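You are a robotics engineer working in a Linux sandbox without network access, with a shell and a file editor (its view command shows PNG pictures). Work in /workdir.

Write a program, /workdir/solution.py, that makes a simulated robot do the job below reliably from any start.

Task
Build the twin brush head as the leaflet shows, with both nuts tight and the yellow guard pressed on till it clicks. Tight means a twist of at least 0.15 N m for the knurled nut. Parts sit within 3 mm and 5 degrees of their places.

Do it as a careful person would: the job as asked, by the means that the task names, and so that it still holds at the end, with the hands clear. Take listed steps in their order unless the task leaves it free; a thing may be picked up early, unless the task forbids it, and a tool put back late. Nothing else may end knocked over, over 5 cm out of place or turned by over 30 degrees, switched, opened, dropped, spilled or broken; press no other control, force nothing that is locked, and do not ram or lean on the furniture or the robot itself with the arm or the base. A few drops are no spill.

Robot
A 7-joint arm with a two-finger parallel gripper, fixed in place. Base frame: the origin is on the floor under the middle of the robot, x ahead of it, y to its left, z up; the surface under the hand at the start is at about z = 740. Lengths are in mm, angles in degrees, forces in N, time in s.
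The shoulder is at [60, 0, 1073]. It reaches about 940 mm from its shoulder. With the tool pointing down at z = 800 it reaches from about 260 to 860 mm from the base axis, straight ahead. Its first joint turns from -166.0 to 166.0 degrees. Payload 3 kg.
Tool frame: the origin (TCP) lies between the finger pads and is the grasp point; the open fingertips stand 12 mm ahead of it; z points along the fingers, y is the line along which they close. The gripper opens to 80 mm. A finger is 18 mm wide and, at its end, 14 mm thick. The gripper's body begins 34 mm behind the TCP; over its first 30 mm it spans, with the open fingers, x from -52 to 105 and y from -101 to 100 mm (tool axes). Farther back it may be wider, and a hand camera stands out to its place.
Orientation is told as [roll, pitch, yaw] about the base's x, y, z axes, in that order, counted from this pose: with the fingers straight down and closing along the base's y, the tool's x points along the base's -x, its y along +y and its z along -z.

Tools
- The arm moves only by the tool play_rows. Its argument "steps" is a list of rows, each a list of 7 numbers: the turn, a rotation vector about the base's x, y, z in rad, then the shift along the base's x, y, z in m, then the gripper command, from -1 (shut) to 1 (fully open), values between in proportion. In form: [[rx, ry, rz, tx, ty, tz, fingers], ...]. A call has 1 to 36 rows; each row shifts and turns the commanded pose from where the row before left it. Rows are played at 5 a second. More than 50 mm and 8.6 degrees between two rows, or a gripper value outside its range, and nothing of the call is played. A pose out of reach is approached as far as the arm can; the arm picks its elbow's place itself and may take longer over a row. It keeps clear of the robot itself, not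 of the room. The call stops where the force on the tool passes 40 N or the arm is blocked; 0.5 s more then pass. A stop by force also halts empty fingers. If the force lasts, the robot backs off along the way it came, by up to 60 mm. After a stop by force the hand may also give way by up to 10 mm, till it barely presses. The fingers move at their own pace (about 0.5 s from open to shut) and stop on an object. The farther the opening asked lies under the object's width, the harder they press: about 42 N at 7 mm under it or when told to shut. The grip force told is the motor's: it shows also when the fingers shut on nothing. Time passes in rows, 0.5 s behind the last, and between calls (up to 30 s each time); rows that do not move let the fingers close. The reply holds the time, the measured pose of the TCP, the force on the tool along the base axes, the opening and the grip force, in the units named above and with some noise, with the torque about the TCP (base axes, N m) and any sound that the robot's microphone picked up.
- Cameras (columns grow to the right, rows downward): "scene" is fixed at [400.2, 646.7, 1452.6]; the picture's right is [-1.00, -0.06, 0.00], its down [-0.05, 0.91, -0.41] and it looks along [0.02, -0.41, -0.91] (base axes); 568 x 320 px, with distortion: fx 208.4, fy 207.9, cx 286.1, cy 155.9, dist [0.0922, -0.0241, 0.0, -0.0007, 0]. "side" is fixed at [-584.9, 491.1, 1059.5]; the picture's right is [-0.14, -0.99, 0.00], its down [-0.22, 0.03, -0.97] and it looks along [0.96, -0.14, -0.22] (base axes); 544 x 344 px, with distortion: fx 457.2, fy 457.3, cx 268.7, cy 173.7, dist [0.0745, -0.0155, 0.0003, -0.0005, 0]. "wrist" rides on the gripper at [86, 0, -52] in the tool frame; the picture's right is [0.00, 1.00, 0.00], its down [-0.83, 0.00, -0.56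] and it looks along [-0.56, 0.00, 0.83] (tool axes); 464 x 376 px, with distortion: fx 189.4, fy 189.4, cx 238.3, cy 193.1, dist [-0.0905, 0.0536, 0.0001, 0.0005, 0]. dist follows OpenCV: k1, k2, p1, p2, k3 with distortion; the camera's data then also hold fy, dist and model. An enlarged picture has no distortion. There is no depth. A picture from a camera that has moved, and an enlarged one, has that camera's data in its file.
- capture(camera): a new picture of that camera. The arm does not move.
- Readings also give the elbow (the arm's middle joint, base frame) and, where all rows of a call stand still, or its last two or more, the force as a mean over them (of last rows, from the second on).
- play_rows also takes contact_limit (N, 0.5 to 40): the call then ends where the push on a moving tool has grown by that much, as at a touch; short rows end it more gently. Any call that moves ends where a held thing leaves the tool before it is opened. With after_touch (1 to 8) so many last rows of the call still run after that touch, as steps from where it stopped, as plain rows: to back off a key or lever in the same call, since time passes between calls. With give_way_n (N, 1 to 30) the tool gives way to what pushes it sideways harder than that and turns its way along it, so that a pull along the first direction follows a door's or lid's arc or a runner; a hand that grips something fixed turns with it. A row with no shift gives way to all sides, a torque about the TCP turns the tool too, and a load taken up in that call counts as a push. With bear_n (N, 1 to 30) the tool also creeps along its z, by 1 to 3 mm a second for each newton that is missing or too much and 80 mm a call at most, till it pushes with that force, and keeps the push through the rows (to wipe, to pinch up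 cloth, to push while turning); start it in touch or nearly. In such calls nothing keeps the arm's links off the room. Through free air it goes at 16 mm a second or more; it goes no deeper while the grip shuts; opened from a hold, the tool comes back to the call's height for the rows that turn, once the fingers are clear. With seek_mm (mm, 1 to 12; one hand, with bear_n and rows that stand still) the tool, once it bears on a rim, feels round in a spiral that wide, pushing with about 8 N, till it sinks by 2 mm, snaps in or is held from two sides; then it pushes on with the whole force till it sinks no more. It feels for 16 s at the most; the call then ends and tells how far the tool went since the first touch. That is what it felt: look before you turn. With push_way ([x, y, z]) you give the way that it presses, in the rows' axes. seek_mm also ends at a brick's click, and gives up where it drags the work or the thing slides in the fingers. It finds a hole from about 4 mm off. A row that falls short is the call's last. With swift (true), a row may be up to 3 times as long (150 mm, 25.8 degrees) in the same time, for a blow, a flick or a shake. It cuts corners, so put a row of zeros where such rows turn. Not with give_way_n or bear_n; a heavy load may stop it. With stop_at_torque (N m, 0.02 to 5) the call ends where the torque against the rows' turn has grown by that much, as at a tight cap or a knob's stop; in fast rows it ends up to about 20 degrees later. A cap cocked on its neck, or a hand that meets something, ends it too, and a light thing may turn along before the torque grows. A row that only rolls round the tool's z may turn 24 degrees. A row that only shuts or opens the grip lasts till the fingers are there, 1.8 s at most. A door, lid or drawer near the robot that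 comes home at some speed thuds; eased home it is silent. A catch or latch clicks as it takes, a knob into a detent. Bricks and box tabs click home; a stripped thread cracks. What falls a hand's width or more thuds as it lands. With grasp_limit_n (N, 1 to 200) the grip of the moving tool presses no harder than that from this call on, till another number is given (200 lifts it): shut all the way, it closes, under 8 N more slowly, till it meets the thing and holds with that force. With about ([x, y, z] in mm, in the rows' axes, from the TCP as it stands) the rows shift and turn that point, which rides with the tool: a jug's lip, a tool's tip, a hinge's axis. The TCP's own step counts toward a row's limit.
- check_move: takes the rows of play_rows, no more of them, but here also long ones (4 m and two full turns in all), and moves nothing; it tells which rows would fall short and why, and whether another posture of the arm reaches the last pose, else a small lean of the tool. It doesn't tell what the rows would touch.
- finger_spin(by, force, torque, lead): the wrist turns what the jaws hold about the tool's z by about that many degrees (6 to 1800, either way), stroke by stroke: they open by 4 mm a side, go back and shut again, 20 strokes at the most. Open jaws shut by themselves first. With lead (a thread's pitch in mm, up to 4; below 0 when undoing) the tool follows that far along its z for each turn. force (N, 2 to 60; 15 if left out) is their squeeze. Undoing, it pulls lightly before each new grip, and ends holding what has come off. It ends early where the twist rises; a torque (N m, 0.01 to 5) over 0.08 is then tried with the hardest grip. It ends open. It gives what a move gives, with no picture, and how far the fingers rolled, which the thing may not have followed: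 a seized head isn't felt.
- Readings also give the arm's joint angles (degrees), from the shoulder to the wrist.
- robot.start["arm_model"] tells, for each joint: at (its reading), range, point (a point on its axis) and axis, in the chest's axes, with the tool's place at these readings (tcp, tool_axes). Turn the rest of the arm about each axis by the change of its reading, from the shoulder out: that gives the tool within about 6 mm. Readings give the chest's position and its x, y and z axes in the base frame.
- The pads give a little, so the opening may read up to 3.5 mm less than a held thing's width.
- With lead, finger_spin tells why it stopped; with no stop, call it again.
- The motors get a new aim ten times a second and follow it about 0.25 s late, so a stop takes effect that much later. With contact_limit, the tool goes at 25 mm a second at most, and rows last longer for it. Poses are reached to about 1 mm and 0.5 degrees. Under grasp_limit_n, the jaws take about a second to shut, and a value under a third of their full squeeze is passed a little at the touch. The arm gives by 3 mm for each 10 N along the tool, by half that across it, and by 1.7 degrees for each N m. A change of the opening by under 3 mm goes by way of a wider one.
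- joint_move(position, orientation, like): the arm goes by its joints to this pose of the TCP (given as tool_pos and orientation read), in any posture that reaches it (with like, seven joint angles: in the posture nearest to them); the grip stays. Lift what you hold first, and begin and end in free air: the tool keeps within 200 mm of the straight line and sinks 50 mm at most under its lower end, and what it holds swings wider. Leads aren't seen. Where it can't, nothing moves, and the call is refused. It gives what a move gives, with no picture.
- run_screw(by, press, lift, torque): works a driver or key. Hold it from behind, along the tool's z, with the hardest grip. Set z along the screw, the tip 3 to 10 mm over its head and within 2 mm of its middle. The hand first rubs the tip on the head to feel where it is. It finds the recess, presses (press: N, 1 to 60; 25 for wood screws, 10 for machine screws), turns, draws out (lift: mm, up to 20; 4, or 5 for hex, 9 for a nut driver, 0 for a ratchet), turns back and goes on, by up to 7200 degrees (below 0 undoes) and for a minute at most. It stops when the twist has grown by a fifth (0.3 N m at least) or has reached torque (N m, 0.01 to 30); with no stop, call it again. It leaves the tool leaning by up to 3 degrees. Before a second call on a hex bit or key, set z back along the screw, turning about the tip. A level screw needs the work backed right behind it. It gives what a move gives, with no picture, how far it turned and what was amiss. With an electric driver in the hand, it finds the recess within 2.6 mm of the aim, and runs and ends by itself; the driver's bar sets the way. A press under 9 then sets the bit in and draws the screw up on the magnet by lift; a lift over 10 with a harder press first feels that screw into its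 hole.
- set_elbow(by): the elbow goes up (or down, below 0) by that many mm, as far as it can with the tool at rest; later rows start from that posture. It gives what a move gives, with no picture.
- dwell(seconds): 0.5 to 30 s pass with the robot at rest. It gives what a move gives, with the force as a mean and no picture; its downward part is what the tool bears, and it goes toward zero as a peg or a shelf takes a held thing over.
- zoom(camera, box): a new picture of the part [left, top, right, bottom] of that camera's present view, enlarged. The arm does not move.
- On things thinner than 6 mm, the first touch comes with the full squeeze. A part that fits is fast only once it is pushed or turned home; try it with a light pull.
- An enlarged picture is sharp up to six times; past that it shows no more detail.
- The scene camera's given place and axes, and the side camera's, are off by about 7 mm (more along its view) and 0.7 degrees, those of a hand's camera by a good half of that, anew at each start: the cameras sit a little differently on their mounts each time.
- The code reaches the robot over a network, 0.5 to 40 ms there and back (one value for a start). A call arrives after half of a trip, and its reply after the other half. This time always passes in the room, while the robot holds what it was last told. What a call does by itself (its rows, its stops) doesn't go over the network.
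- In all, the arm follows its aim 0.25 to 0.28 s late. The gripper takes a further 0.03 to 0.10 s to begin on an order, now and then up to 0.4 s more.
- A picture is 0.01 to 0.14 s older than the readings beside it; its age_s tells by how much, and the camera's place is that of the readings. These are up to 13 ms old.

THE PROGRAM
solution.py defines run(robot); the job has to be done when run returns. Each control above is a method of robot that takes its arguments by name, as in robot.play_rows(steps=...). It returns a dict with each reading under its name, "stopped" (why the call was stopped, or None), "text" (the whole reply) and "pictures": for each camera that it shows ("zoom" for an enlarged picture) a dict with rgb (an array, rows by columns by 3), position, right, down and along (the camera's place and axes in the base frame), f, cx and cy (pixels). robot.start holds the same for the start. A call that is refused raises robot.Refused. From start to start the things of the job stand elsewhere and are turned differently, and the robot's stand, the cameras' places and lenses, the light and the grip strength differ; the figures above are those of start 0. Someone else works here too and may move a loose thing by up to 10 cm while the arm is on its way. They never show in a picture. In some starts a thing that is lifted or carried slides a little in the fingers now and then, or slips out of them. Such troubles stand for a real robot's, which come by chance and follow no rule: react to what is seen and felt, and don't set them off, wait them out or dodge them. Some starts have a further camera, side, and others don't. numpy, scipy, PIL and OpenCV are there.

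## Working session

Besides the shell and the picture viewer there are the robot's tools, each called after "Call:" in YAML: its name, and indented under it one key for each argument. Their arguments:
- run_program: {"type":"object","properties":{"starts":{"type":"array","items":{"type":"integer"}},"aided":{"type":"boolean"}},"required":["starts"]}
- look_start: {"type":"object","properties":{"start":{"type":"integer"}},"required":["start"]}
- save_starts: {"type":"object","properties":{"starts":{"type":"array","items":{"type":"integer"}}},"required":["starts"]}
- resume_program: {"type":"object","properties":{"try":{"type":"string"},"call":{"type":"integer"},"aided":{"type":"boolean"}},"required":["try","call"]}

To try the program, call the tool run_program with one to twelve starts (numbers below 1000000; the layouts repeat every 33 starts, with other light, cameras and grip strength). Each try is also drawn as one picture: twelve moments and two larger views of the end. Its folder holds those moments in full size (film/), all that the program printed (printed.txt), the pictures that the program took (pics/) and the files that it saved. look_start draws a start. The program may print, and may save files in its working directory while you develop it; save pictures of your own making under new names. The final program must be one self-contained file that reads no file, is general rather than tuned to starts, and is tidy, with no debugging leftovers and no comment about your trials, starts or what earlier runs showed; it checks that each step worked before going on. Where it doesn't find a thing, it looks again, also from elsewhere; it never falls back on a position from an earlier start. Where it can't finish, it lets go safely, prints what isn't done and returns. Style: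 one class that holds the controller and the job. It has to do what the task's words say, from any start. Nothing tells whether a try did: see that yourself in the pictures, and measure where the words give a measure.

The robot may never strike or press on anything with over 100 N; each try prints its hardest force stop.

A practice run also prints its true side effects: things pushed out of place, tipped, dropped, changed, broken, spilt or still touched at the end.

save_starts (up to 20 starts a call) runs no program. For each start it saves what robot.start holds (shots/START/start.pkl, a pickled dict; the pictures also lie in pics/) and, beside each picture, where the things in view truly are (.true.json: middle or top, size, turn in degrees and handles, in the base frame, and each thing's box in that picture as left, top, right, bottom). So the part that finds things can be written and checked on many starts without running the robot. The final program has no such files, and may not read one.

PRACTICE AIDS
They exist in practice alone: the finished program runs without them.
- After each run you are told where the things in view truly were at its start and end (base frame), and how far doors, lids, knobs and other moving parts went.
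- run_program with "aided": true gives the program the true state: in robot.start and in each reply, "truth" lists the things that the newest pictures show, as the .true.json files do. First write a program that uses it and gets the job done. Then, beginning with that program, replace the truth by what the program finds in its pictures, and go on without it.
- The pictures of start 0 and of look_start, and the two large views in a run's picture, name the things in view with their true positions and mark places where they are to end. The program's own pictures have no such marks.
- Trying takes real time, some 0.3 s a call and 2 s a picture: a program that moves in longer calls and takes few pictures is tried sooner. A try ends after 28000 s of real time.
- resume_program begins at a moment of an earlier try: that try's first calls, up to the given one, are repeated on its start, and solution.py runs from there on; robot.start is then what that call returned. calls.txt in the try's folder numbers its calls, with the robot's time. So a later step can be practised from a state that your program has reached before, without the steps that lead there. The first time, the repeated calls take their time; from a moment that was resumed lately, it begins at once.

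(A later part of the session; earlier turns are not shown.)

```bash
cd /workdir && cat mk.sh && cat tmp/full.py && wc -l src/*.py && cat src/a_head.py
```

```text
cd /workdir; cat src/[a-y]_*.py src/dev.py $1 > solution.py; python3 -m py_compile solution.py
def run(robot):
    b=Dev(robot)
    try: b.build()
    finally: b.save()
  344 src/a_head.py
   28 src/b_edges.py
   59 src/c_cal.py
   72 src/d_parts.py
   71 src/dev.py
  111 src/e_survey.py
  201 src/f_pick.py
  117 src/g_fit.py
 1003 total
"""Builds the twin brush head: wheels and collars on two hex spindles, two nuts, two rollers, the guard.

Lengths are in mm and angles in degrees. The 'kit frame' lies on the bench between the two spindles,
with x to the right and y to the rear as the leaflet shows the housing.
"""
from types import SimpleNamespace

import cv2
import numpy as np
from scipy.ndimage import gaussian_filter1d
from scipy.optimize import least_squares
from scipy.spatial import cKDTree
from scipy.spatial.transform import Rotation

# The robot.
SHOULDER = np.array([60.0, 0.0, 1073.0])
FINGERS_DOWN = np.diag([-1.0, 1.0, -1.0])
WRIST_BACK, WRIST_ASIDE = 207.0, 88.0      # the wrist's centre, from the TCP
WRIST_NEAR, WRIST_FAR = 235.0, 708.0       # its easy distances from the shoulder
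YAW_RANGE = (-100.0, 195.0)                 # the tool's yaw, from the bearing of the TCP
HAND_BODY = ((-22, 22, 101), (-53, 0, 19), (0, 105, 40))   # palm, rear box, camera: from x, to x, half of y
OPEN_FIELD = (0.18, 0.0, 0.84, 0.66)       # what the hand's camera sees past the fingers, in shares of its picture
BENCH_Z = 740.0
CARRY_Z = 160.0                            # the lowest point of hand or load, over the bench, on the way
CELL = 2.0                                 # of the maps in which parts are sought

# The housing, in the kit frame.
DECK_Z, WASHER_Z, HEX_Z, STUD_Z = 39.6, 42.7, 125.0, 139.3
WASHER_RADIUS, STUD_TOP_RADIUS = 10.85, 3.05
SPINDLES = np.array([[-24.5, 0.0], [24.5, 0.0]])
ROLLER_PINS, ROLLER_PIN_Z = np.array([[-17.0, -52.0], [17.0, -52.0]]), 76.0
GUARD_PINS, GUARD_PIN_Z = np.array([[-40.0, 47.5], [40.0, 47.5]]), 56.0

# The guard, from the bench between its two holes, with y toward its flange.
FLANGE_Z, FLANGE_HALF = 8.0, (52.0, 9.0)
PLATE_Y, PLATE_HALF, PLATE_Z, WING_Y = -10.5, 60.3, 95.4, -36.0
GUARD_GRIP_X = -8.0                        # here a finger has room beside the top wheel

# The loose parts: how many, the height of the face that is measured, its radius, the bore (of a hex bore: half the
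# width across flats), the width between the jaws, and the height of the TCP over the part's foot when it is held.
WHEEL = SimpleNamespace(count=2, height=14.0, face=11.23, bore=6.44, hexagon=True, width=57.0, hold=15.5)
PARTS = {
    "steel wheel": WHEEL, "brass wheel": WHEEL, "red wheel": WHEEL,
    "collar": SimpleNamespace(count=6, height=14.0, face=11.94, bore=6.44, hexagon=True, width=24.0, hold=15.5),
    "nut": SimpleNamespace(count=2, height=21.0, face=12.0, bore=4.27, chamfers=(0.5, 0.27), hexagon=False, width=24.0, hold=20.0),
    "roller": SimpleNamespace(count=2, height=40.0, face=11.0, bore=4.4, chamfers=(0.5, 0.5), hexagon=False, width=22.0, hold=39.0),
    "guard": SimpleNamespace(count=1, height=8.0, face=54.0, bore=4.4, hexagon=False, width=3.0, hold=95.0),
}

# The leaflet: the layers on the (left, right) spindle, from the bottom up.
LAYERS = [("steel wheel", "collar"), ("collar", "steel wheel"), ("brass wheel", "collar"),
          ("collar", "brass wheel"), ("red wheel", "collar"), ("collar", "red wheel")]
STACK_Z = WASHER_Z + WHEEL.height * len(LAYERS)
THREAD_PITCH, NUT_TORQUE = 1.25, 0.3


class BrushHeadBuilder:
    def __init__(self, robot):
        self.robot = robot
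        self.reading = robot.start
        self.yaw = self.nearest_yaw(robot.start["orientation"][2], self.bearing(self.pos) + 45)
        self.grip = 1.0
        self.bench_z = BENCH_Z
        self.lens = robot.start["pictures"]["wrist"]
        axes = self.camera_axes(self.lens)
        self.mount = (self.axes.T @ (self.lens["position"] - self.pos), self.axes.T @ axes)
        self.mount_error = np.zeros(6)
        self.cast = None
        self.kit = None
        self.stock = []
        self.tall = np.zeros((0, 3))
        self.room = np.zeros((0, 3))
        self.misses = []
        self.surveys = 0
        self.sounds = ""
        self.held = None

    # ------------------------------------------------------------------ geometry

    @staticmethod
    def turn(axis, degrees):
        return Rotation.from_euler(axis, degrees, degrees=True).as_matrix()

    @staticmethod
    def heading(degrees):
        a = np.radians(degrees)
        return np.stack([np.cos(a), np.sin(a), np.zeros_like(a)], -1)

    @staticmethod
    def bearing(point):
        return float(np.degrees(np.arctan2(point[1] - SHOULDER[1], point[0] - SHOULDER[0])))

    @staticmethod
    def radius(point):
        return float(np.hypot(point[0] - SHOULDER[0], point[1] - SHOULDER[1]))

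    @staticmethod
    def nearest_yaw(yaw, wanted, period=360.0):
        return float(wanted + (yaw - wanted + period / 2) % period - period / 2)

    def ring(self, radius, z=0.0, centre=(0.0, 0.0), count=24):
        return np.array([*centre, z]) + radius * self.heading(np.arange(count) * 360.0 / count)

    def placed(self, pose, points):
        """Points of a thing that stands on the bench at pose (x, y, yaw), in the base frame."""
        return np.asarray(points, float) @ self.turn("z", pose[2]).T + [pose[0], pose[1], self.bench_z]

    def in_kit(self, points):
        return (np.asarray(points, float) - self.placed(self.kit, [0, 0, 0])) @ self.turn("z", self.kit[2])

    # ------------------------------------------------------------------ motion

    @property
    def pos(self):
        return np.array(self.reading["tool_pos"], float)

    @property
    def axes(self):
        return self.turn("xyz", self.reading["orientation"]) @ FINGERS_DOWN

    def attitude(self, yaw, pitch=0.0):
        """The tool's axes; a pitch above 0 lifts the side of the camera."""
        return self.turn("z", yaw) @ self.turn("y", pitch) @ FINGERS_DOWN

    def lean_needed(self, point):
        """The least outward lean of the fingers (inward below 0) with which the arm reaches a point."""
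        leans = np.array(sorted(range(-40, 41), key=abs), float)
        s, c = np.sin(np.radians(leans)), np.cos(np.radians(leans))
        span = np.hypot(self.radius(point) - WRIST_BACK * s - WRIST_ASIDE * c,
                        point[2] + WRIST_BACK * c - WRIST_ASIDE * s - SHOULDER[2])
        return leans[np.argmin(np.maximum(0, np.maximum(WRIST_NEAR - span, span - WRIST_FAR)))]

    def leaning(self, point, yaw):
        """The tool's axes at a yaw, leaning no more than the reach to the point demands."""
        sideways = self.heading(self.bearing(point) - 90)
        return Rotation.from_rotvec(np.radians(self.lean_needed(point)) * sideways).as_matrix() @ self.attitude(yaw)

    def play(self, rows, **options):
        for first in range(0, len(rows), 36):
            steps = [[float(v) for v in row] for row in rows[first:first + 36]]
            self.reading = self.robot.play_rows(steps=steps, **options)
            self.sounds += str(self.reading.get("heard", ""))
            if self.reading["stopped"]:
                break
        self.yaw = self.nearest_yaw(self.reading["orientation"][2], self.yaw)
        return not self.reading["stopped"]

    def follow(self, poses, step=45.0, rest=0, **options):
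        """Moves the tool through (point, axes) pairs; False if something stopped it."""
        rows, here, axes = [], self.pos, self.axes
        for point, goal in poses:
            shift = np.asarray(point, float) - here
            twist = Rotation.from_matrix(goal @ axes.T).as_rotvec()
            count = int(max(np.linalg.norm(shift) / step, np.degrees(np.linalg.norm(twist)) / 8.4)) + 1
            rows += [[*(twist / count), *(shift / count / 1000), self.grip]] * count
            here, axes = np.asarray(point, float), goal
        return self.play(rows + [[0, 0, 0, 0, 0, 0, self.grip]] * rest, **options)

    def shift(self, by, **options):
        return self.follow([(self.pos + by, self.axes)], **options)

    def travel(self, point, yaw, pitch=None, over=0.0, rest=0):
        """Goes to a point in free air, round the robot's own axis and at a height of at least 'over'."""
        start, point = self.pos, np.asarray(point, float)
        first = np.array([self.radius(start), self.bearing(start), max(start[2], over), self.yaw])
        last = np.array([self.radius(point), self.bearing(point), max(point[2], over), yaw])
        way = np.abs(last - first)
        length = np.linalg.norm([way[0], np.radians(way[1]) * max(first[0], last[0]), way[2]])
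        count = int(max(length / 44, way[3] / 8)) + 1
        poses = []
        for share in np.linspace(0, 1, count + 1)[0 if start[2] < over - 2 else 1:]:
            r, bearing, z, turned = first + share * (last - first)
            via = np.array([*(SHOULDER + r * self.heading(bearing))[:2], z])
            poses.append((via, self.leaning(via, turned)))
        if point[2] >= over:
            poses.pop()
        poses.append((point, self.leaning(point, yaw) if pitch is None else self.attitude(yaw, pitch)))
        self.yaw = yaw
        if not self.follow(poses, rest=rest) and (self.held is None or self.gripping()):
            raise RuntimeError(f"the arm was stopped on its way: {self.reading['stopped']}")

    # ------------------------------------------------------------------ cameras

    @staticmethod
    def camera_axes(picture):
        u, _, vt = np.linalg.svd(np.array([picture["right"], picture["down"], picture["along"]], float).T)
        return u @ vt

    def view_of(self, picture, on_hand=True):
        """A picture with its camera, and its colours as logarithms: a = red / green, b = green / blue."""
        rgb = np.asarray(picture["rgb"], np.float32)
        logs = np.log(cv2.GaussianBlur(rgb, (0, 0), 0.7) + 5)
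        a, b, light = logs[..., 0] - logs[..., 1], logs[..., 1] - logs[..., 2], logs.mean(2)
        wood = (a > 0.1) & (a < 0.4) & (b > 0.2) & (b < 0.55) & (light > 3.9)
        cast = self.cast if on_hand else None
        if cast is None:
            cast = (np.median(a[wood]) - 0.19, np.median(b[wood]) - 0.27) if wood.mean() > 0.02 else (0.03, 0.06)
        view = SimpleNamespace(
            rgb=rgb, a=a - cast[0], b=b - cast[1], cast=cast,
            light=light - np.median(light[wood] if wood.mean() > 0.02 else light),
            focal=np.array([picture["f"], picture.get("fy", picture["f"])]),
            middle=np.array([picture["cx"], picture["cy"]]), dist=picture.get("dist"),
            told=(np.array(picture["position"], float), self.camera_axes(picture)))
        self.correct(view, self.mount_error if on_hand else np.zeros(6))
        return view

    @staticmethod
    def correct(view, error):
        """Sets a view's camera to its told place plus an error of the mount (shift and turn, camera axes)."""
        place, axes = view.told
        view.place = place + axes @ error[:3]
        view.axes = axes @ Rotation.from_rotvec(np.radians(error[3:])).as_matrix()

    @staticmethod
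    def project(view, points):
        local = (np.asarray(points, float) - view.place) @ view.axes
        flat = local[..., :2] / np.maximum(local[..., 2:], 1e-3)
        if view.dist is not None:
            k1, k2, p1, p2, k3 = view.dist
            x, y = flat[..., 0], flat[..., 1]
            r = x * x + y * y
            gain = np.where(r < 3, 1 + r * (k1 + r * (k2 + r * k3)), 10)
            flat = np.stack([x * gain + 2 * p1 * x * y + p2 * (r + 2 * x * x),
                             y * gain + 2 * p2 * x * y + p1 * (r + 2 * y * y)], -1)
        return view.middle + view.focal * flat

    def sample(self, view, image, points):
        """An image's values at a 2-D array of points in space; NaN outside the picture."""
        pixels = np.clip(self.project(view, points), -9, 9999).astype(np.float32)
        return cv2.remap(np.asarray(image, np.float32), pixels[..., 0], pixels[..., 1], cv2.INTER_LINEAR,
                         borderMode=cv2.BORDER_CONSTANT, borderValue=(np.nan,) * 3)

    def grid(self, centre, half, cell, height):
        """Points of a level square over the bench; rows run along y and columns along x."""
        steps = np.arange(-round(half / cell), round(half / cell) + 1) * cell
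        x, y = np.meshgrid(centre[0] + steps, centre[1] + steps)
        return np.stack([x, y, np.full_like(x, self.bench_z + height, dtype=float)], -1)

    def enlarged(self, box=OPEN_FIELD):
        """A picture from the hand's camera of a box given as shares of its width and height."""
        box = np.tile(self.lens["rgb"].shape[1::-1], 2) * np.asarray(box, float)
        return self.view_of(self.robot.zoom(camera="wrist", box=box.tolist())["pictures"]["zoom"])

    def look(self, points):
        """A picture from the hand's camera, enlarged on the given points."""
        lens = self.view_of(self.lens)
        lens.told = (self.pos + self.axes @ self.mount[0], self.axes @ self.mount[1])
        self.correct(lens, self.mount_error)
        shares = np.clip(self.project(lens, points) / lens.rgb.shape[1::-1], 0, 1)
        half = np.maximum(np.ptp(shares, axis=0) / 2, 1 / 12)
        middle = np.clip((shares.min(0) + shares.max(0)) / 2, half, 1 - half)
        return self.enlarged([*(middle - half), *(middle + half)])

    @staticmethod
    def ramp(values, low, high):
        return np.clip((values - low) / (high - low), 0, 1)

    def green(self, view):
        return self.ramp(view.a, -0.05, -0.14) * self.ramp(view.b, -0.02, 0.06)

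    def grey(self, view):
        return self.ramp(np.hypot(view.a + 0.02, view.b + 0.04), 0.24, 0.14)

    def red(self, view):
        return self.ramp(view.a, 0.4, 0.55) * self.ramp(view.b, 0.4, 0.25)

    def yellow(self, view):
        return self.ramp(view.b, 0.38, 0.52) * self.ramp(view.a, 0.55, 0.42)

    def deep_yellow(self, view):
        return self.yellow(view) * self.ramp(view.b, 0.9, 1.15)

    def bare(self, view):
        """Where a picture shows the wooden bench or the blue table beside it."""
        wood = self.ramp(np.hypot(view.a - 0.19, (view.b - 0.27) / 1.5), 0.11, 0.06)
        blue = self.ramp(np.hypot(view.a + 0.2, view.b + 0.18), 0.11, 0.06)
        return np.maximum(wood, blue) * self.ramp(view.light, -0.9, -0.65)

    def seen(self, views, colour, points):
        """What each view shows of a colour at a 2-D array of points, masked where they are out of sight."""
        return np.ma.masked_invalid([self.sample(view, colour(view), points) for view in views])

    def match(self, views, probes, centre, reach, cell, yaws):
        """The pose (x, y, yaw) at which probes (colour, points, weight) score best, and that score."""
        span = max(np.linalg.norm(points[:, :2], axis=1).max() for _, points, _ in probes)
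        inner, margin = round(reach / cell), int(span / cell) + 2
        size, layers = 2 * inner + 1, []
        for colour, points, weight in probes:
            for z in np.unique(points[:, 2]):
                layer = self.seen(views, colour, self.grid(centre, (inner + margin) * cell, cell, z)).mean(0).filled(0)
                layers.append((layer * weight / len(points), points[points[:, 2] == z]))
        best = (None, -np.inf)
        for yaw in yaws:
            score, turn = np.zeros((size, size), np.float32), self.turn("z", yaw)
            for layer, points in layers:
                for column, row, _ in np.rint(points @ turn.T / cell).astype(int) + margin:
                    score += layer[row:row + size, column:column + size]
            row, column = np.unravel_index(score.argmax(), score.shape)
            if score.max() > best[1]:
                best = (np.array([centre[0] + (column - inner) * cell, centre[1] + (row - inner) * cell, yaw]),
                        float(score.max()))
        return best

    # ------------------------------------------------------------------ the housing

    def green_patches(self, view):
        """Middles of green patches within reach that are about as large as the housing, likeliest first."""
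        points = self.grid((400, 0), 850, 5, 35)
        mask = (self.sample(view, self.green(view), points) > 0.5).astype(np.uint8)
        _, labels, stats, _ = cv2.connectedComponentsWithStats(cv2.morphologyEx(mask, cv2.MORPH_CLOSE, np.ones((5, 5))))
        patches = [(abs(np.log(area * 25 / 18000)), points[labels == label].mean(0))
                   for label, area in enumerate(stats[:, 4]) if label and 4000 < area * 25 < 45000]
        return [middle for _, middle in sorted(patches, key=lambda patch: patch[0])
                if 300 < self.radius(middle) < 820 and abs(self.bearing(middle)) < 110]

    def housing_pose(self, view, near):
        deck = np.array([[x, y, DECK_Z] for x in range(-62, 63, 31) for y in (-60, -30, 25, 53)], float)
        around = np.array([[x, y, 10] for x in range(-60, 61, 30) for y in (-80, 74)]
                          + [[x, y, 10] for x in (-88, 88) for y in range(-50, 51, 25)], float)
        washers = np.vstack([self.ring(9, WASHER_Z, xy, 12) for xy in SPINDLES])
        tips = np.array([[*xy, ROLLER_PIN_Z] for xy in ROLLER_PINS] + [[*xy, GUARD_PIN_Z] for xy in GUARD_PINS]
                        + [[*xy, STUD_Z] for xy in SPINDLES])
        probes = [(self.green, deck, 1.0), (self.green, around, -0.7), (self.grey, washers, 1.0), (self.grey, tips, 0.7)]
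        pose, _ = self.match([view], probes, near, 70, 2, np.arange(0, 360, 3))
        return self.match([view], probes, pose, 4, 0.5, pose[2] + np.arange(-4, 4.1, 0.5))

    def find_housing(self):
        def views():
            for name, picture in self.robot.start["pictures"].items():
                yield self.view_of(picture, name == "wrist")
            for bearing in (0, 50, -50):
                self.travel([*(SHOULDER + 450 * self.heading(bearing))[:2], self.bench_z + 320], bearing)
                yield self.enlarged((0, 0, 1, 1))

        for view in views():
            for near in self.green_patches(view):
                bearing = self.bearing(near)
                self.travel([*(near - 10 * self.heading(bearing))[:2], self.bench_z + 260], bearing, rest=1)
                close = self.look(self.ring(150, near[2], near[:2]))
                pose, score = self.housing_pose(close, near)
                if score > 1.5:
                    self.kit, self.cast = pose, close.cast
                    return
        raise RuntimeError("the green housing was not found")
```

```bash
cd /workdir && cat src/b_edges.py src/c_cal.py src/d_parts.py
```

```text
    def edges(self, view, image, points, normals, tangents, reach, falling=True):
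        """Finds the edge in an image near each point of an outline, within reach to either side of it.

        Gives a function of the points' assumed places that tells their distances from those edges, in mm,
        and the edges' strengths. With 'falling', only a drop along the normal counts as an edge.
        """
        pixels = self.project(view, points)
        across = (self.project(view, points + 0.1 * tangents) - pixels) @ [[0, 1], [-1, 0]]
        across *= (np.sign(np.sum(across * (self.project(view, points + 0.1 * normals) - pixels), 1))
                   / np.linalg.norm(across, axis=1))[:, None]
        pixel_size = (points - view.place) @ view.axes[:, 2] / view.focal[0]
        span = max(reach / np.median(pixel_size), 1.5)
        blur = max(1.0, span / 12)
        steps = np.arange(-span - 3 * blur, span + 3 * blur, blur / 2)
        lines = (pixels[:, None] + steps[:, None] * across[:, None]).astype(np.float32)
        profile = cv2.remap(np.asarray(image, np.float32), lines[..., 0], lines[..., 1], cv2.INTER_LINEAR,
                            borderMode=cv2.BORDER_CONSTANT, borderValue=(np.nan,) * 3)
        slope = 5 * gaussian_filter1d(profile, 2, axis=1, order=1, mode="nearest")
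        slope = np.nan_to_num(-slope if falling else np.linalg.norm(np.atleast_3d(slope), axis=2))
        peak = np.argmax(slope * np.where(np.abs(steps) < span, 1 - 0.5 * (steps / span) ** 2, 0), 1)
        peak, rows = np.clip(peak, 2, len(steps) - 3), np.arange(len(points))
        peak += np.argmax([slope[rows, peak + k] for k in (-1, 0, 1)], 0) - 1
        before, top, after = (slope[rows, peak + k] for k in (-1, 0, 1))
        shift = steps[peak] + blur / 4 * (before - after) / np.minimum(before - 2 * top + after, -1e-9)
        strength = np.where((top >= before) & (top >= after), np.maximum(top, 0), 0)
        shift = np.where(strength > 0, shift, 0)
        return (lambda places: (np.sum((self.project(view, places) - pixels) * across, 1) - shift) * pixel_size), strength

    def clear_of_spindles(self, view, points):
        """Which points the camera sees past the bare spindles."""
        sight = view.place - points
        sight = (sight * ((self.bench_z + STUD_Z - points[:, 2]) / sight[:, 2])[:, None])[:, :2]
        clear = np.ones(len(points), bool)
        for xy in SPINDLES:
            offset = self.placed(self.kit, [*xy, 0])[:2] - points[:, :2]
            share = np.clip(np.sum(offset * sight, 1) / np.maximum(np.sum(sight ** 2, 1), 1e-6), 0, 1)
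            clear &= np.linalg.norm(share[:, None] * sight - offset, axis=1) > 8.5
        return clear

    def fit_housing(self, views):
        """Fits the housing's pose, the bench's height and the camera's mount to the washers and stud tops."""
        def adopt(x):
            self.kit, self.bench_z, self.mount_error = x[:3], x[3], x[4:]
            for view in views:
                self.correct(view, self.mount_error)

        def misfit(x):
            adopt(x)
            return np.concatenate([gap(self.placed(self.kit, points))[good] for gap, points, good in found]
                                  + [[(x[3] - BENCH_Z) * 0.3], x[4:7] * 0.02, x[7:] * 0.2])

        spokes = np.vstack([self.ring(1, count=36)] * 2)
        washers = np.vstack([self.ring(WASHER_RADIUS, WASHER_Z, xy, 36) for xy in SPINDLES])
        studs = np.vstack([self.ring(STUD_TOP_RADIUS, STUD_Z, xy, 36) for xy in SPINDLES])
        x = np.r_[self.kit, self.bench_z, self.mount_error]
        for reach in (7, 4, 2, 1.5, 1, 0.7):
            found, normals = [], spokes @ self.turn("z", self.kit[2]).T
            tangents = np.cross([0, 0, 1], normals)
            for view in views:
                points = self.placed(self.kit, washers)
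                gap, strength = self.edges(view, view.rgb[..., 0] / 150, points, normals, tangents, reach)
                found.append((gap, washers, (strength > 0.05) & self.clear_of_spindles(view, points)))
                if reach <= 2:
                    colours = np.dstack([2 * view.a, 2 * view.b, view.light])
                    gap, strength = self.edges(view, colours, self.placed(self.kit, studs), normals, tangents,
                                               reach, falling=False)
                    found.append((gap, studs, strength > 0.08))
            x = least_squares(misfit, x, loss="cauchy", f_scale=reach / 6, max_nfev=15).x
        return np.sum(np.abs(misfit(x)) < 0.25) / (len(views) * (len(washers) + len(studs)))

    def calibrate(self):
        """Looks at the housing from all round, which tells its place and how the camera sits on the hand."""
        for nudge in (0, 20):
            middle = self.placed(self.kit, [0, 0, 0])
            corners = self.placed(self.kit, [[x, y, z] for x in (-42, 42) for y in (-18, 18) for z in (DECK_Z, STUD_Z + 8)])
            views = []
            for turned, pitch, back in ((-75, 0, 0), (-20, -22, 25), (15, 0, -50), (60, 28, -30),
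                                        (105, 0, 10), (150, -22, 0), (185, 10, -10)):
                yaw = self.bearing(middle) + turned - nudge
                self.travel(middle - back * self.heading(yaw) + [0, 0, 195], yaw, pitch, rest=5)
                views.append(self.look(corners))
            if self.fit_housing(views) > 0.4:
                return
            self.bench_z, self.mount_error = BENCH_Z, np.zeros(6)
            self.find_housing()
        raise RuntimeError("the housing could not be measured")

    # ------------------------------------------------------------------ measuring a part

    def outline(self, kind, sight=(0.0, 0.0, 1.0)):
        """Points and normals of the edges of a part's face, as seen from a direction; a hex bore has a flat toward x."""
        part = PARTS[kind]
        spokes = self.ring(1, count=48)
        if kind == "guard":
            x, y = FLANGE_HALF
            holes = [part.bore * spokes[::2] + [pin, 0, 0] for pin in GUARD_PINS[:, 0]]
            rim = ([[along, y, 0] for along in np.linspace(3 - x, x - 3, 32)]
                   + [[end, across, 0] for end in (-x, x) for across in np.linspace(5 - y, y - 2, 8)])
            outward = np.repeat([[0, 1, 0], [-1, 0, 0], [1, 0, 0]], (32, 8, 8), 0)
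            return np.vstack([*holes, rim]), np.vstack([spokes[::2], spokes[::2], outward])
        if part.hexagon:
            normals = np.repeat(self.ring(1, count=6), 8, 0)
            bore = part.bore * normals + np.tile(np.linspace(-2.8, 2.8, 8), 6)[:, None] * np.cross([0, 0, 1], normals)
            return np.vstack([part.face * spokes, bore]), np.vstack([spokes, normals])
        slant, (outer, inner) = (spokes @ sight / sight[2])[:, None], part.chamfers
        rim = np.where(np.abs(slant + 0.3) < 0.7, part.face * spokes - [0, 0, outer], (part.face - outer) * spokes)
        bore = np.where(slant < 1, part.bore * spokes - [0, 0, inner], (part.bore + inner) * spokes)
        return np.vstack([rim, bore]), np.vstack([spokes, spokes])

    def fit_face(self, view, kind, middle, axes, reach, slack):
        """Fits a part's top face to a picture, from a guess of its middle and axes that is good to 'reach'.

        'slack' is how far the height (mm) and the tilts about the guess's x and y (degrees) may be off.
        Gives the middle, the axes and the share of the outline that was seen there.
        """
        points, normals = self.outline(kind, (view.place - middle) @ axes)
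        logs = np.log(view.rgb + 8)

        cell, span = 0.25, PARTS[kind].face + 1
        plane = self.grid((0, 0), reach + span, cell, -self.bench_z) @ axes.T + middle
        flat = cv2.GaussianBlur(self.sample(view, logs, plane), (0, 0), 1.5)
        down, right = np.nan_to_num(np.gradient(flat, axis=(0, 1)))
        margin, best = round(span / cell), (-1, None)
        size = len(flat) - 2 * margin
        spins = range(-30, 30, 5) if PARTS[kind].hexagon else np.arange(-5, 5.1, 0.5) if kind == "guard" else (0,)
        for spin in spins:
            score, turn = np.zeros((size, size)), self.turn("z", spin)
            for (column, row, _), normal in zip(np.rint(points @ turn.T / cell).astype(int) + margin, normals @ turn.T):
                window = np.s_[row:row + size, column:column + size]
                score += np.sqrt(np.linalg.norm(right[window] * normal[0] + down[window] * normal[1], axis=2))
            row, column = np.unravel_index(score.argmax(), score.shape)
            if score.max() > best[0]:
                best = (score.max(), np.array([(column - size // 2) * cell, (row - size // 2) * cell, 0, 0, 0, spin]))

        def pose(x):
            return middle + axes @ x[:3], axes @ self.turn("xy", x[3:5]) @ self.turn("z", x[5])

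        def misfit(x):
            centre, turned = pose(x)
            gaps = near / 3 * np.arctan(gap(centre + points @ turned.T)[good] / (near / 3))
            return np.r_[gaps, 0.3 * x[2:5] / slack, x[5] * (len(spins) == 1)]

        x = best[1]
        for near in (1.0, 0.7, 0.4, 0.3):
            centre, turned = pose(x)
            outward = normals @ turned.T
            gap, strength = self.edges(view, logs, centre + points @ turned.T, outward,
                                       np.cross(turned[:, 2], outward), near, falling=False)
            good = strength > 0.05
            x = least_squares(misfit, x, max_nfev=20).x
        return *pose(x), np.sum(np.abs(misfit(x)[:-4]) < 0.1) / len(points)

    def measure(self, kind, middle, axes, reach, slack=(0.3, 0.3, 0.3), share=0.45):
        """Looks closely at a part's face where it is thought to be. Gives its middle and axes, or None."""
        outline = self.outline(kind)[0]
        view = self.look(middle + np.vstack([outline + offset for offset in self.ring(reach + 4, count=8)]) @ axes.T)
        middle, axes, seen = self.fit_face(view, kind, middle, axes, reach, np.array(slack))
        return (middle, axes) if seen > share else None
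```

```bash
cd /workdir && cat src/e_survey.py src/f_pick.py
```

```text
    # ------------------------------------------------------------------ the bench

    def likeness(self, view, kind, points):
        """For each cell of a grid on the bench, how much a view looks as if such a part stood there (0 to 1)."""
        part, grey = PARTS[kind], self.grey(view)
        paint = {"steel wheel": grey * self.ramp(view.light, -0.5, -0.25),
                 "brass wheel": self.yellow(view),
                 "red wheel": self.red(view),
                 "collar": grey * self.ramp(view.light, 0.15, -0.25),
                 "nut": grey * self.ramp(view.light, -0.4, -0.05),
                 "roller": grey * self.ramp(view.light, 0.0, 0.25)}[kind]
        layers = self.sample(view, np.dstack([paint, grey, view.light, self.bare(view)]), points + [0, 0, part.height])
        paint, grey, light, bare = np.moveaxis(np.nan_to_num(layers), 2, 0)
        away = np.hypot(*self.grid((0, 0), part.width / 2 + 8, CELL, 0)[..., :2].T)

        def band(layer, inner, outer):
            kernel = ((away >= inner) & (away <= outer)).astype(np.float32)
            return cv2.filter2D(np.ascontiguousarray(layer), -1, kernel / kernel.sum())

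        face = (part.bore + 1.3, part.face - 0.7)
        alone = band(bare, part.width / 2 + 3, part.width / 2 + 8)
        score = ((self.ramp(alone, 0.35, 0.8) if kind in ("collar", "nut") else self.ramp(alone, 0.1, 0.5))
                 * self.ramp(band(light, *face) - band(light, 0, part.bore - 1), 0.0, 0.3 if kind == "collar" else 0.7))
        if "wheel" in kind:
            return (score * band(paint, 14, 20.5) ** 2 * band(grey, *face)
                    * self.ramp(band(light, 14, 20.5) - band(light, 23.5, 27), 0.0, 0.2))
        return score * band(paint, *face) ** 2 * (1 - 0.3 * band(paint, part.face + 1.5, part.face + 4.5))

    def look_down_on(self, target):
        """A wide picture of the bench round a point, from as nearly above it as the arm reaches."""
        bearing = self.bearing(target)
        distance = np.clip(self.radius(target) + 55, 420, 700)
        pitch = 16 - np.degrees(np.arctan2(min(self.radius(target), 850) + 68 - distance, 320))
        point = SHOULDER + distance * self.heading(bearing)
        self.travel([point[0], point[1], self.bench_z + 255], bearing, float(np.clip(pitch, -12, 25)), rest=2)
        return self.enlarged()

    def parts_in(self, views, points):
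        """The round parts that two or more views agree on, likeliest first."""
        found, parts = [], []
        for kind in PARTS.keys() - {"guard"}:
            scores = np.sort([self.likeness(view, kind, points) for view in views], 0)
            score = np.sqrt(np.maximum(scores[-1] * scores[-2], 0))
            peaks = (score > 0.2) & (score == cv2.dilate(score, np.ones((11, 11))))
            found += [SimpleNamespace(kind=kind, pose=np.array([x, y, 0]), score=value)
                      for value, (x, y, _) in zip(score[peaks], points[peaks])]
        for part in sorted(found, key=lambda part: -part.score):
            if all(np.linalg.norm(part.pose - other.pose) > (PARTS[part.kind].width + PARTS[other.kind].width) / 2 - 4
                   for other in parts):
                parts.append(part)
        return parts

    def guard_points(self):
        """Points on the guard's plate, wings and flange."""
        wall = ([[x, PLATE_Y] for x in np.linspace(-PLATE_HALF, PLATE_HALF, 9)]
                + [[x, y] for x in (-PLATE_HALF, PLATE_HALF) for y in (WING_Y + 12, WING_Y + 1.5)])
        return np.array([[*xy, z] for xy in wall for z in (FLANGE_Z - 2, 50, PLATE_Z - 2)]
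                        + [[x, FLANGE_HALF[1] - 1.5, FLANGE_Z - 2] for x in np.linspace(-50, 50, 9)])

    def guard_pose(self, views, near, reach):
        probes = [(self.yellow, self.guard_points(), 1.0)]
        pose, _ = self.match(views, probes, near, reach, 2, np.arange(0, 360, 3))
        return self.match(views, probes, pose, 5, 1, pose[2] + np.arange(-4, 4.1, 1))

    def guard_in(self, views, points):
        points = points[::2, ::2] + [0, 0, 50]
        seen = self.seen(views, self.deep_yellow, points)
        heap = cv2.GaussianBlur(seen.min(0).filled(0) * np.minimum(seen.count(0), 2), (0, 0), 6)
        pose, score = self.guard_pose(views, points[np.unravel_index(heap.argmax(), heap.shape)], 90)
        return [SimpleNamespace(kind="guard", pose=pose, score=score)] if score > 0.6 else []

    def survey(self):
        """Looks the bench over: which parts lie where, what else stands tall, and where there is room."""
        nudge = 60 * self.heading(np.array(137.0 * self.surveys))[:2] * (self.surveys > 0)
        self.surveys += 1
        columns = range(-340, 500, 195)
        spots = [(x, y) for y, way in ((-200, 1), (-45, -1), (110, 1)) for x in columns[::way]]
        views = [self.look_down_on(self.placed(self.kit, [*(nudge + spot), 0])) for spot in spots]
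        points = self.grid(self.placed(self.kit, [40, -75, 0]), 620, CELL, 0)
        self.stock = [part for part in self.parts_in(views, points) + self.guard_in(views, points)
                      if np.abs(self.in_kit(part.pose)[:2]).max() > 70]
        points = points[::3, ::3]
        bare = self.seen(views, self.bare, points).max(0).filled(0) > 0.5
        above = self.seen(views, self.bare, points + [0, 0, 50])
        tall = (above.max(0).filled(1) < 0.5) & (above.count(0) > 1)
        depth = self.in_kit(points)[..., 1]
        tall &= depth > np.percentile(depth[bare], 1)
        for part in self.stock:
            near = np.linalg.norm(points[..., :2] - part.pose[:2], axis=2) < self.extent(part.kind) + 15
            tall, bare = tall & ~near, bare | (near & (part.score > 0.5))
        self.tall = points[tall & (np.abs(self.in_kit(points)[..., :2]).max(2) > 80)]
        clear = cv2.distanceTransform(bare.astype(np.uint8), cv2.DIST_L2, 5) * 3 * CELL
        self.room = np.dstack([points[..., :2], clear])[clear > 25]

    @staticmethod
    def extent(kind):
        return 70.0 if kind == "guard" else PARTS[kind].width / 2

    def free_spot(self, kind):
        """A place within easy reach where a part can be set down and taken up again."""
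        spots = self.room[:, :2]
        reach = np.linalg.norm(spots - SHOULDER[:2], axis=1)
        clear = np.min([self.room[:, 2]] + [np.linalg.norm(spots - part.pose[:2], axis=1) - self.extent(part.kind)
                                           for part in self.stock], 0) - self.extent(kind)
        high = [self.kit] + [part.pose for part in self.stock if part.kind in ("guard", "roller")] + list(self.tall[::5])
        high = cKDTree(np.array(high)[:, :2]).query(spots)[0]
        housing = np.linalg.norm(spots - self.kit[:2], axis=1)
        score = (3 * np.minimum(clear, 20) + np.minimum(clear, 60) + np.minimum(high, 150) / 3 + np.minimum(housing, 200) / 2
                 - 3 * np.maximum(np.abs(reach - 580) - 170, 0) - np.linalg.norm(spots - self.pos[:2], axis=1) / 50)
        return np.array([*spots[score.argmax()], self.bench_z])

    # ------------------------------------------------------------------ picking up

    def set_opening(self, opening):
        self.grip = float(np.clip(opening / 40 - 1, -1, 1))
        self.play([[0, 0, 0, 0, 0, 0, self.grip]] * 2)

    def gripping(self):
        width = PARTS[self.held.kind].width
        return max(width - 6, 0.8) < self.reading["finger_gap"] < width + 2.5

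    def rise(self, rest=0):
        """Goes straight up until hand and load are above the housing."""
        load = PARTS[self.held.kind].hold + 3 if self.held else 15
        self.shift([0, 0, max(self.bench_z + CARRY_Z + load - self.pos[2], 0)], rest=rest)

    def inspect(self, part):
        """Hovers over a part of the stock and corrects its pose. Gives a wide view, or None if the part is gone."""
        bearing = self.bearing(part.pose)
        spot = SHOULDER + np.clip(self.radius(part.pose) + 20 + 45 * (len(self.misses) % 2), 340, 760) * self.heading(bearing)
        self.travel([*spot[:2], self.bench_z + CARRY_Z + 35], bearing, over=self.bench_z + CARRY_Z + 10, rest=3)
        view = self.enlarged()
        if part.kind == "guard":
            part.pose, score = self.guard_pose([view], part.pose, 14)
            return view if score > 0.8 else None
        points = self.grid(part.pose, 50, CELL, 0)
        score = self.likeness(view, part.kind, points) * (np.linalg.norm(points[..., :2] - part.pose[:2], axis=2) < 10)
        if score.max() < 0.1:
            return None
        part.pose[:2] = points[np.unravel_index(score.argmax(), score.shape)][:2]
        return view

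    def grasp_point(self, part, along):
        return self.placed(part.pose, [along, PLATE_Y * (part.kind == "guard"), PARTS[part.kind].hold])

    def body_gaps(self, points, point, yaw):
        """Seen from above, the distances of points from the hand's body when it grasps at a point."""
        x, y, _ = ((points - point + 45 * self.leaning(point, yaw)[:, 2]) @ self.attitude(yaw)).T
        return np.min([np.hypot(np.maximum(np.maximum(low - x, x - high), 0), np.maximum(np.abs(y) - half, 0))
                       for low, high, half in HAND_BODY], 0)

    def guard_walls(self):
        return np.vstack([np.zeros((0, 3))] + [self.placed(part.pose, self.guard_points())
                                               for part in self.stock if part.kind == "guard"])

    def plan_grasp(self, part, view):
        """The yaw of the hand that keeps its fingers and body clearest of everything round a round part."""
        point, bearing = self.grasp_point(part, 0), self.bearing(part.pose)
        lean = self.lean_needed(point)
        solid = [self.guard_walls()] + [self.placed(self.kit, self.ring(WHEEL.width / 2, 0, xy)) for xy in SPINDLES]
        solid += [self.placed(self.kit, self.ring(11, 0, xy, 8)) for xy in ROLLER_PINS]
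        solid += [self.placed(self.kit, self.ring(4, 0, xy, 4)) for xy in GUARD_PINS]
        solid += [self.placed(other.pose, self.ring(11, count=8)) for other in self.stock
                  if other.kind == "roller" and other is not part and abs(lean) > 8]
        around = self.grid(point, 140, 3, 50)
        yellow = around[self.sample(view, self.deep_yellow(view), around) > 0.5]
        pads = np.array([[x, side * (PARTS[part.kind].width / 2 + y), 10]
                         for x in range(-12, 13, 4) for y in range(6, 27, 4) for side in (-1, 1)], float)
        bare = self.bare(view)

        def cost(turn):
            def nearness(points, margin):
                return self.ramp(self.body_gaps(points, point, bearing + turn), margin, 0) ** 2

            fingers = self.sample(view, bare, (point + pads @ self.leaning(point, bearing + turn).T)[None])
            roll, dip = lean * np.sin(np.radians(turn)), max(lean * np.cos(np.radians(turn)), 0)
            return (3 * nearness(np.vstack(solid), 25).max() + min(nearness(yellow, 25).sum() / 60, 1.5)
                    + min(nearness(self.tall, 5).sum() / 30, 2) + 5 * np.nan_to_num(1 - fingers).mean()
                    + (roll / 9) ** 2 + (dip / 14) ** 4 + abs(turn - 45) / 1000)

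        return bearing + min(np.arange(YAW_RANGE[0], YAW_RANGE[1] + 1, 5), key=cost), 0.0

    def plan_guard_grasp(self, part):
        """The yaw of the hand and the place along the plate at which the guard is best taken."""
        nuts = np.vstack([self.placed(self.kit, self.ring(12, 0, xy)) for xy in SPINDLES])
        bearing = self.bearing(part.pose)

        def cost(plan):
            yaw, along = plan
            point = self.grasp_point(part, along)
            return (5 * self.ramp(self.body_gaps(nuts, point, yaw).min(), 12, 0) + (along != GUARD_GRIP_X)
                    + 0.5 * (np.cos(np.radians(yaw - part.pose[2])) > 0) + 9 * (not self.yaw_allowed(yaw, part.pose))
                    + (self.lean_needed(point) / 10) ** 2 + abs(along) / 100)

        return min(((self.nearest_yaw(part.pose[2] + half, bearing + 50), along)
                    for half in (0, 180) for along in (GUARD_GRIP_X, -44, -25, 25, 44)), key=cost)

    def yaw_allowed(self, yaw, point):
        return YAW_RANGE[0] <= self.nearest_yaw(yaw - self.bearing(point), 50) <= YAW_RANGE[1]

    def grasp(self, part, yaw, along):
        """Takes a part from the bench; False, with the hand back up, if that fails."""
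        size, point = PARTS[part.kind], self.grasp_point(part, along)
        self.grip = (size.width + 16) / 40 - 1
        self.travel([*point[:2], self.bench_z + CARRY_Z + 15], yaw)
        upright = self.turn("z", part.pose[2] if part.kind == "guard" else yaw)
        face = (self.follow([(point + [0, 0, 55], self.leaning(point, yaw))], step=25, rest=3)
                and self.measure(part.kind, self.placed(part.pose, [0, 0, size.height]), upright, 5))
        if face:
            part.pose = np.array([*face[0][:2], np.degrees(np.arctan2(face[1][1, 0], face[1][0, 0]))])
            if part.kind == "guard":
                yaw = self.nearest_yaw(part.pose[2], yaw, 180)
            point = self.grasp_point(part, along)
            axes = self.leaning(point, yaw)
            point[2] += 2 * abs(axes[2, 0]) + (size.width / 2 + 15) * abs(axes[2, 1])
            if (self.follow([(point + [0, 0, 30], axes)], step=10)
                    and self.follow([(point, axes)], step=4, rest=1, contact_limit=8)):
                self.set_opening(0)
                spin = self.nearest_yaw(part.pose[2] - yaw, 0)
                offset = (face[0] - self.pos) @ self.axes
                offset[1] = -PLATE_Y * np.cos(np.radians(spin)) * (part.kind == "guard")
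                self.held = SimpleNamespace(kind=part.kind, offset=offset, spin=spin,
                                            axes=self.attitude(0, np.degrees(np.arcsin(self.axes[2, 0]))).T)
                if self.gripping():
                    self.rise()
                    if self.gripping():
                        return True
                self.held = None
                self.set_opening(size.width + 16)
        self.rise()
        return False

    def take(self, kind):
        """One try at lifting a part of a kind from the bench."""
        def promise(part):
            misses = sum(np.linalg.norm(part.pose[:2] - xy) < 12 for xy in self.misses)
            room = np.linalg.norm((self.guard_walls() - part.pose)[:, :2], axis=1).min(initial=150)
            return min(part.score, 0.7) - 0.2 * misses + room / 1500

        part = max((part for part in self.stock if part.kind == kind), key=promise, default=None)
        view = part and self.inspect(part)
        if view:
            yaw, along = self.plan_guard_grasp(part) if kind == "guard" else self.plan_grasp(part, view)
            if kind != "guard" and self.body_gaps(self.guard_walls(), self.grasp_point(part, 0), yaw).min(initial=99) < 10:
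                if self.take("guard"):
                    self.set_down()
                return False
            if self.grasp(part, yaw, along):
                self.stock = [other for other in self.stock if other is not part]
                return True
        if part:
            self.misses.append(part.pose[:2].copy())
        self.survey()
        return False

    # ------------------------------------------------------------------ the part in the hand

    def face_in_hand(self):
        return self.pos + self.axes @ self.held.offset

    def foot_height(self):
        return self.face_in_hand()[2] - PARTS[self.held.kind].height - self.bench_z

    def tilt_in_hand(self):
        return np.degrees(np.arccos(min(-self.held.axes[2, 2], 1)))

    def check_hold(self):
        """Measures how the part sits in the hand; False if it is not seen there."""
        held = self.held
        guess = self.axes @ held.axes @ self.turn("z", 180 * round(held.spin / 180))
        face = self.gripping() and self.measure(held.kind, self.face_in_hand(), guess, 8, (3, 1, 5))
        if face:
            turned = self.axes.T @ face[1]
            held.offset = (face[0] - self.pos) @ self.axes
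            held.spin = np.degrees(np.arctan2(turned[1, 0], turned[1, 1]))
            held.axes = turned @ self.turn("z", -held.spin)
        return bool(face)

    def aim(self, foot, yaw):
        """The tool's pose, at a yaw, that stands the held part upright on a point."""
        axes = self.turn("z", yaw) @ self.held.axes.T
        return foot + [0, 0, PARTS[self.held.kind].height] - axes @ self.held.offset, axes

    def carry(self, foot, yaw):
        """Brings the held part over a point, at the carrying height; False if it is lost on the way."""
        point, _ = self.aim(np.array([*foot[:2], self.bench_z + CARRY_Z]), yaw)
        self.travel(point, self.nearest_yaw(yaw, self.bearing(point) + 50), over=point[2] - 3)
        return self.gripping()

    def let_go(self):
        self.set_opening(PARTS[self.held.kind].width + (5 if self.held.kind == "guard" else 8))
        self.held = None
        self.rise(rest=3)

    def set_down(self):
        """Stands the held part on a free spot of the bench, from where it can be taken with the hand upright."""
        held, turn = self.held, self.yaw - self.bearing(self.pos)
        if held.kind == "guard":
            turn = 135 if abs(held.spin) > 90 else -45
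        for _ in range(3):
            spot = self.free_spot(held.kind)
            yaw = self.bearing(spot) + turn
            if not (self.carry(spot, yaw) and self.follow([self.aim(spot + [0, 0, 45], yaw)], step=25)):
                break
            if self.follow([self.aim(spot + [0, 0, 6], yaw)], step=4, contact_limit=6):
                self.follow([self.aim(spot - [0, 0, 2], yaw)], step=1.5, contact_limit=4)
                self.stock.append(SimpleNamespace(kind=held.kind, pose=np.array([*spot[:2], yaw + held.spin]), score=1.0))
                break
            self.room = self.room[np.linalg.norm(self.room[:, :2] - spot[:2], axis=1) > 60]
            self.rise()
        self.let_go()
```

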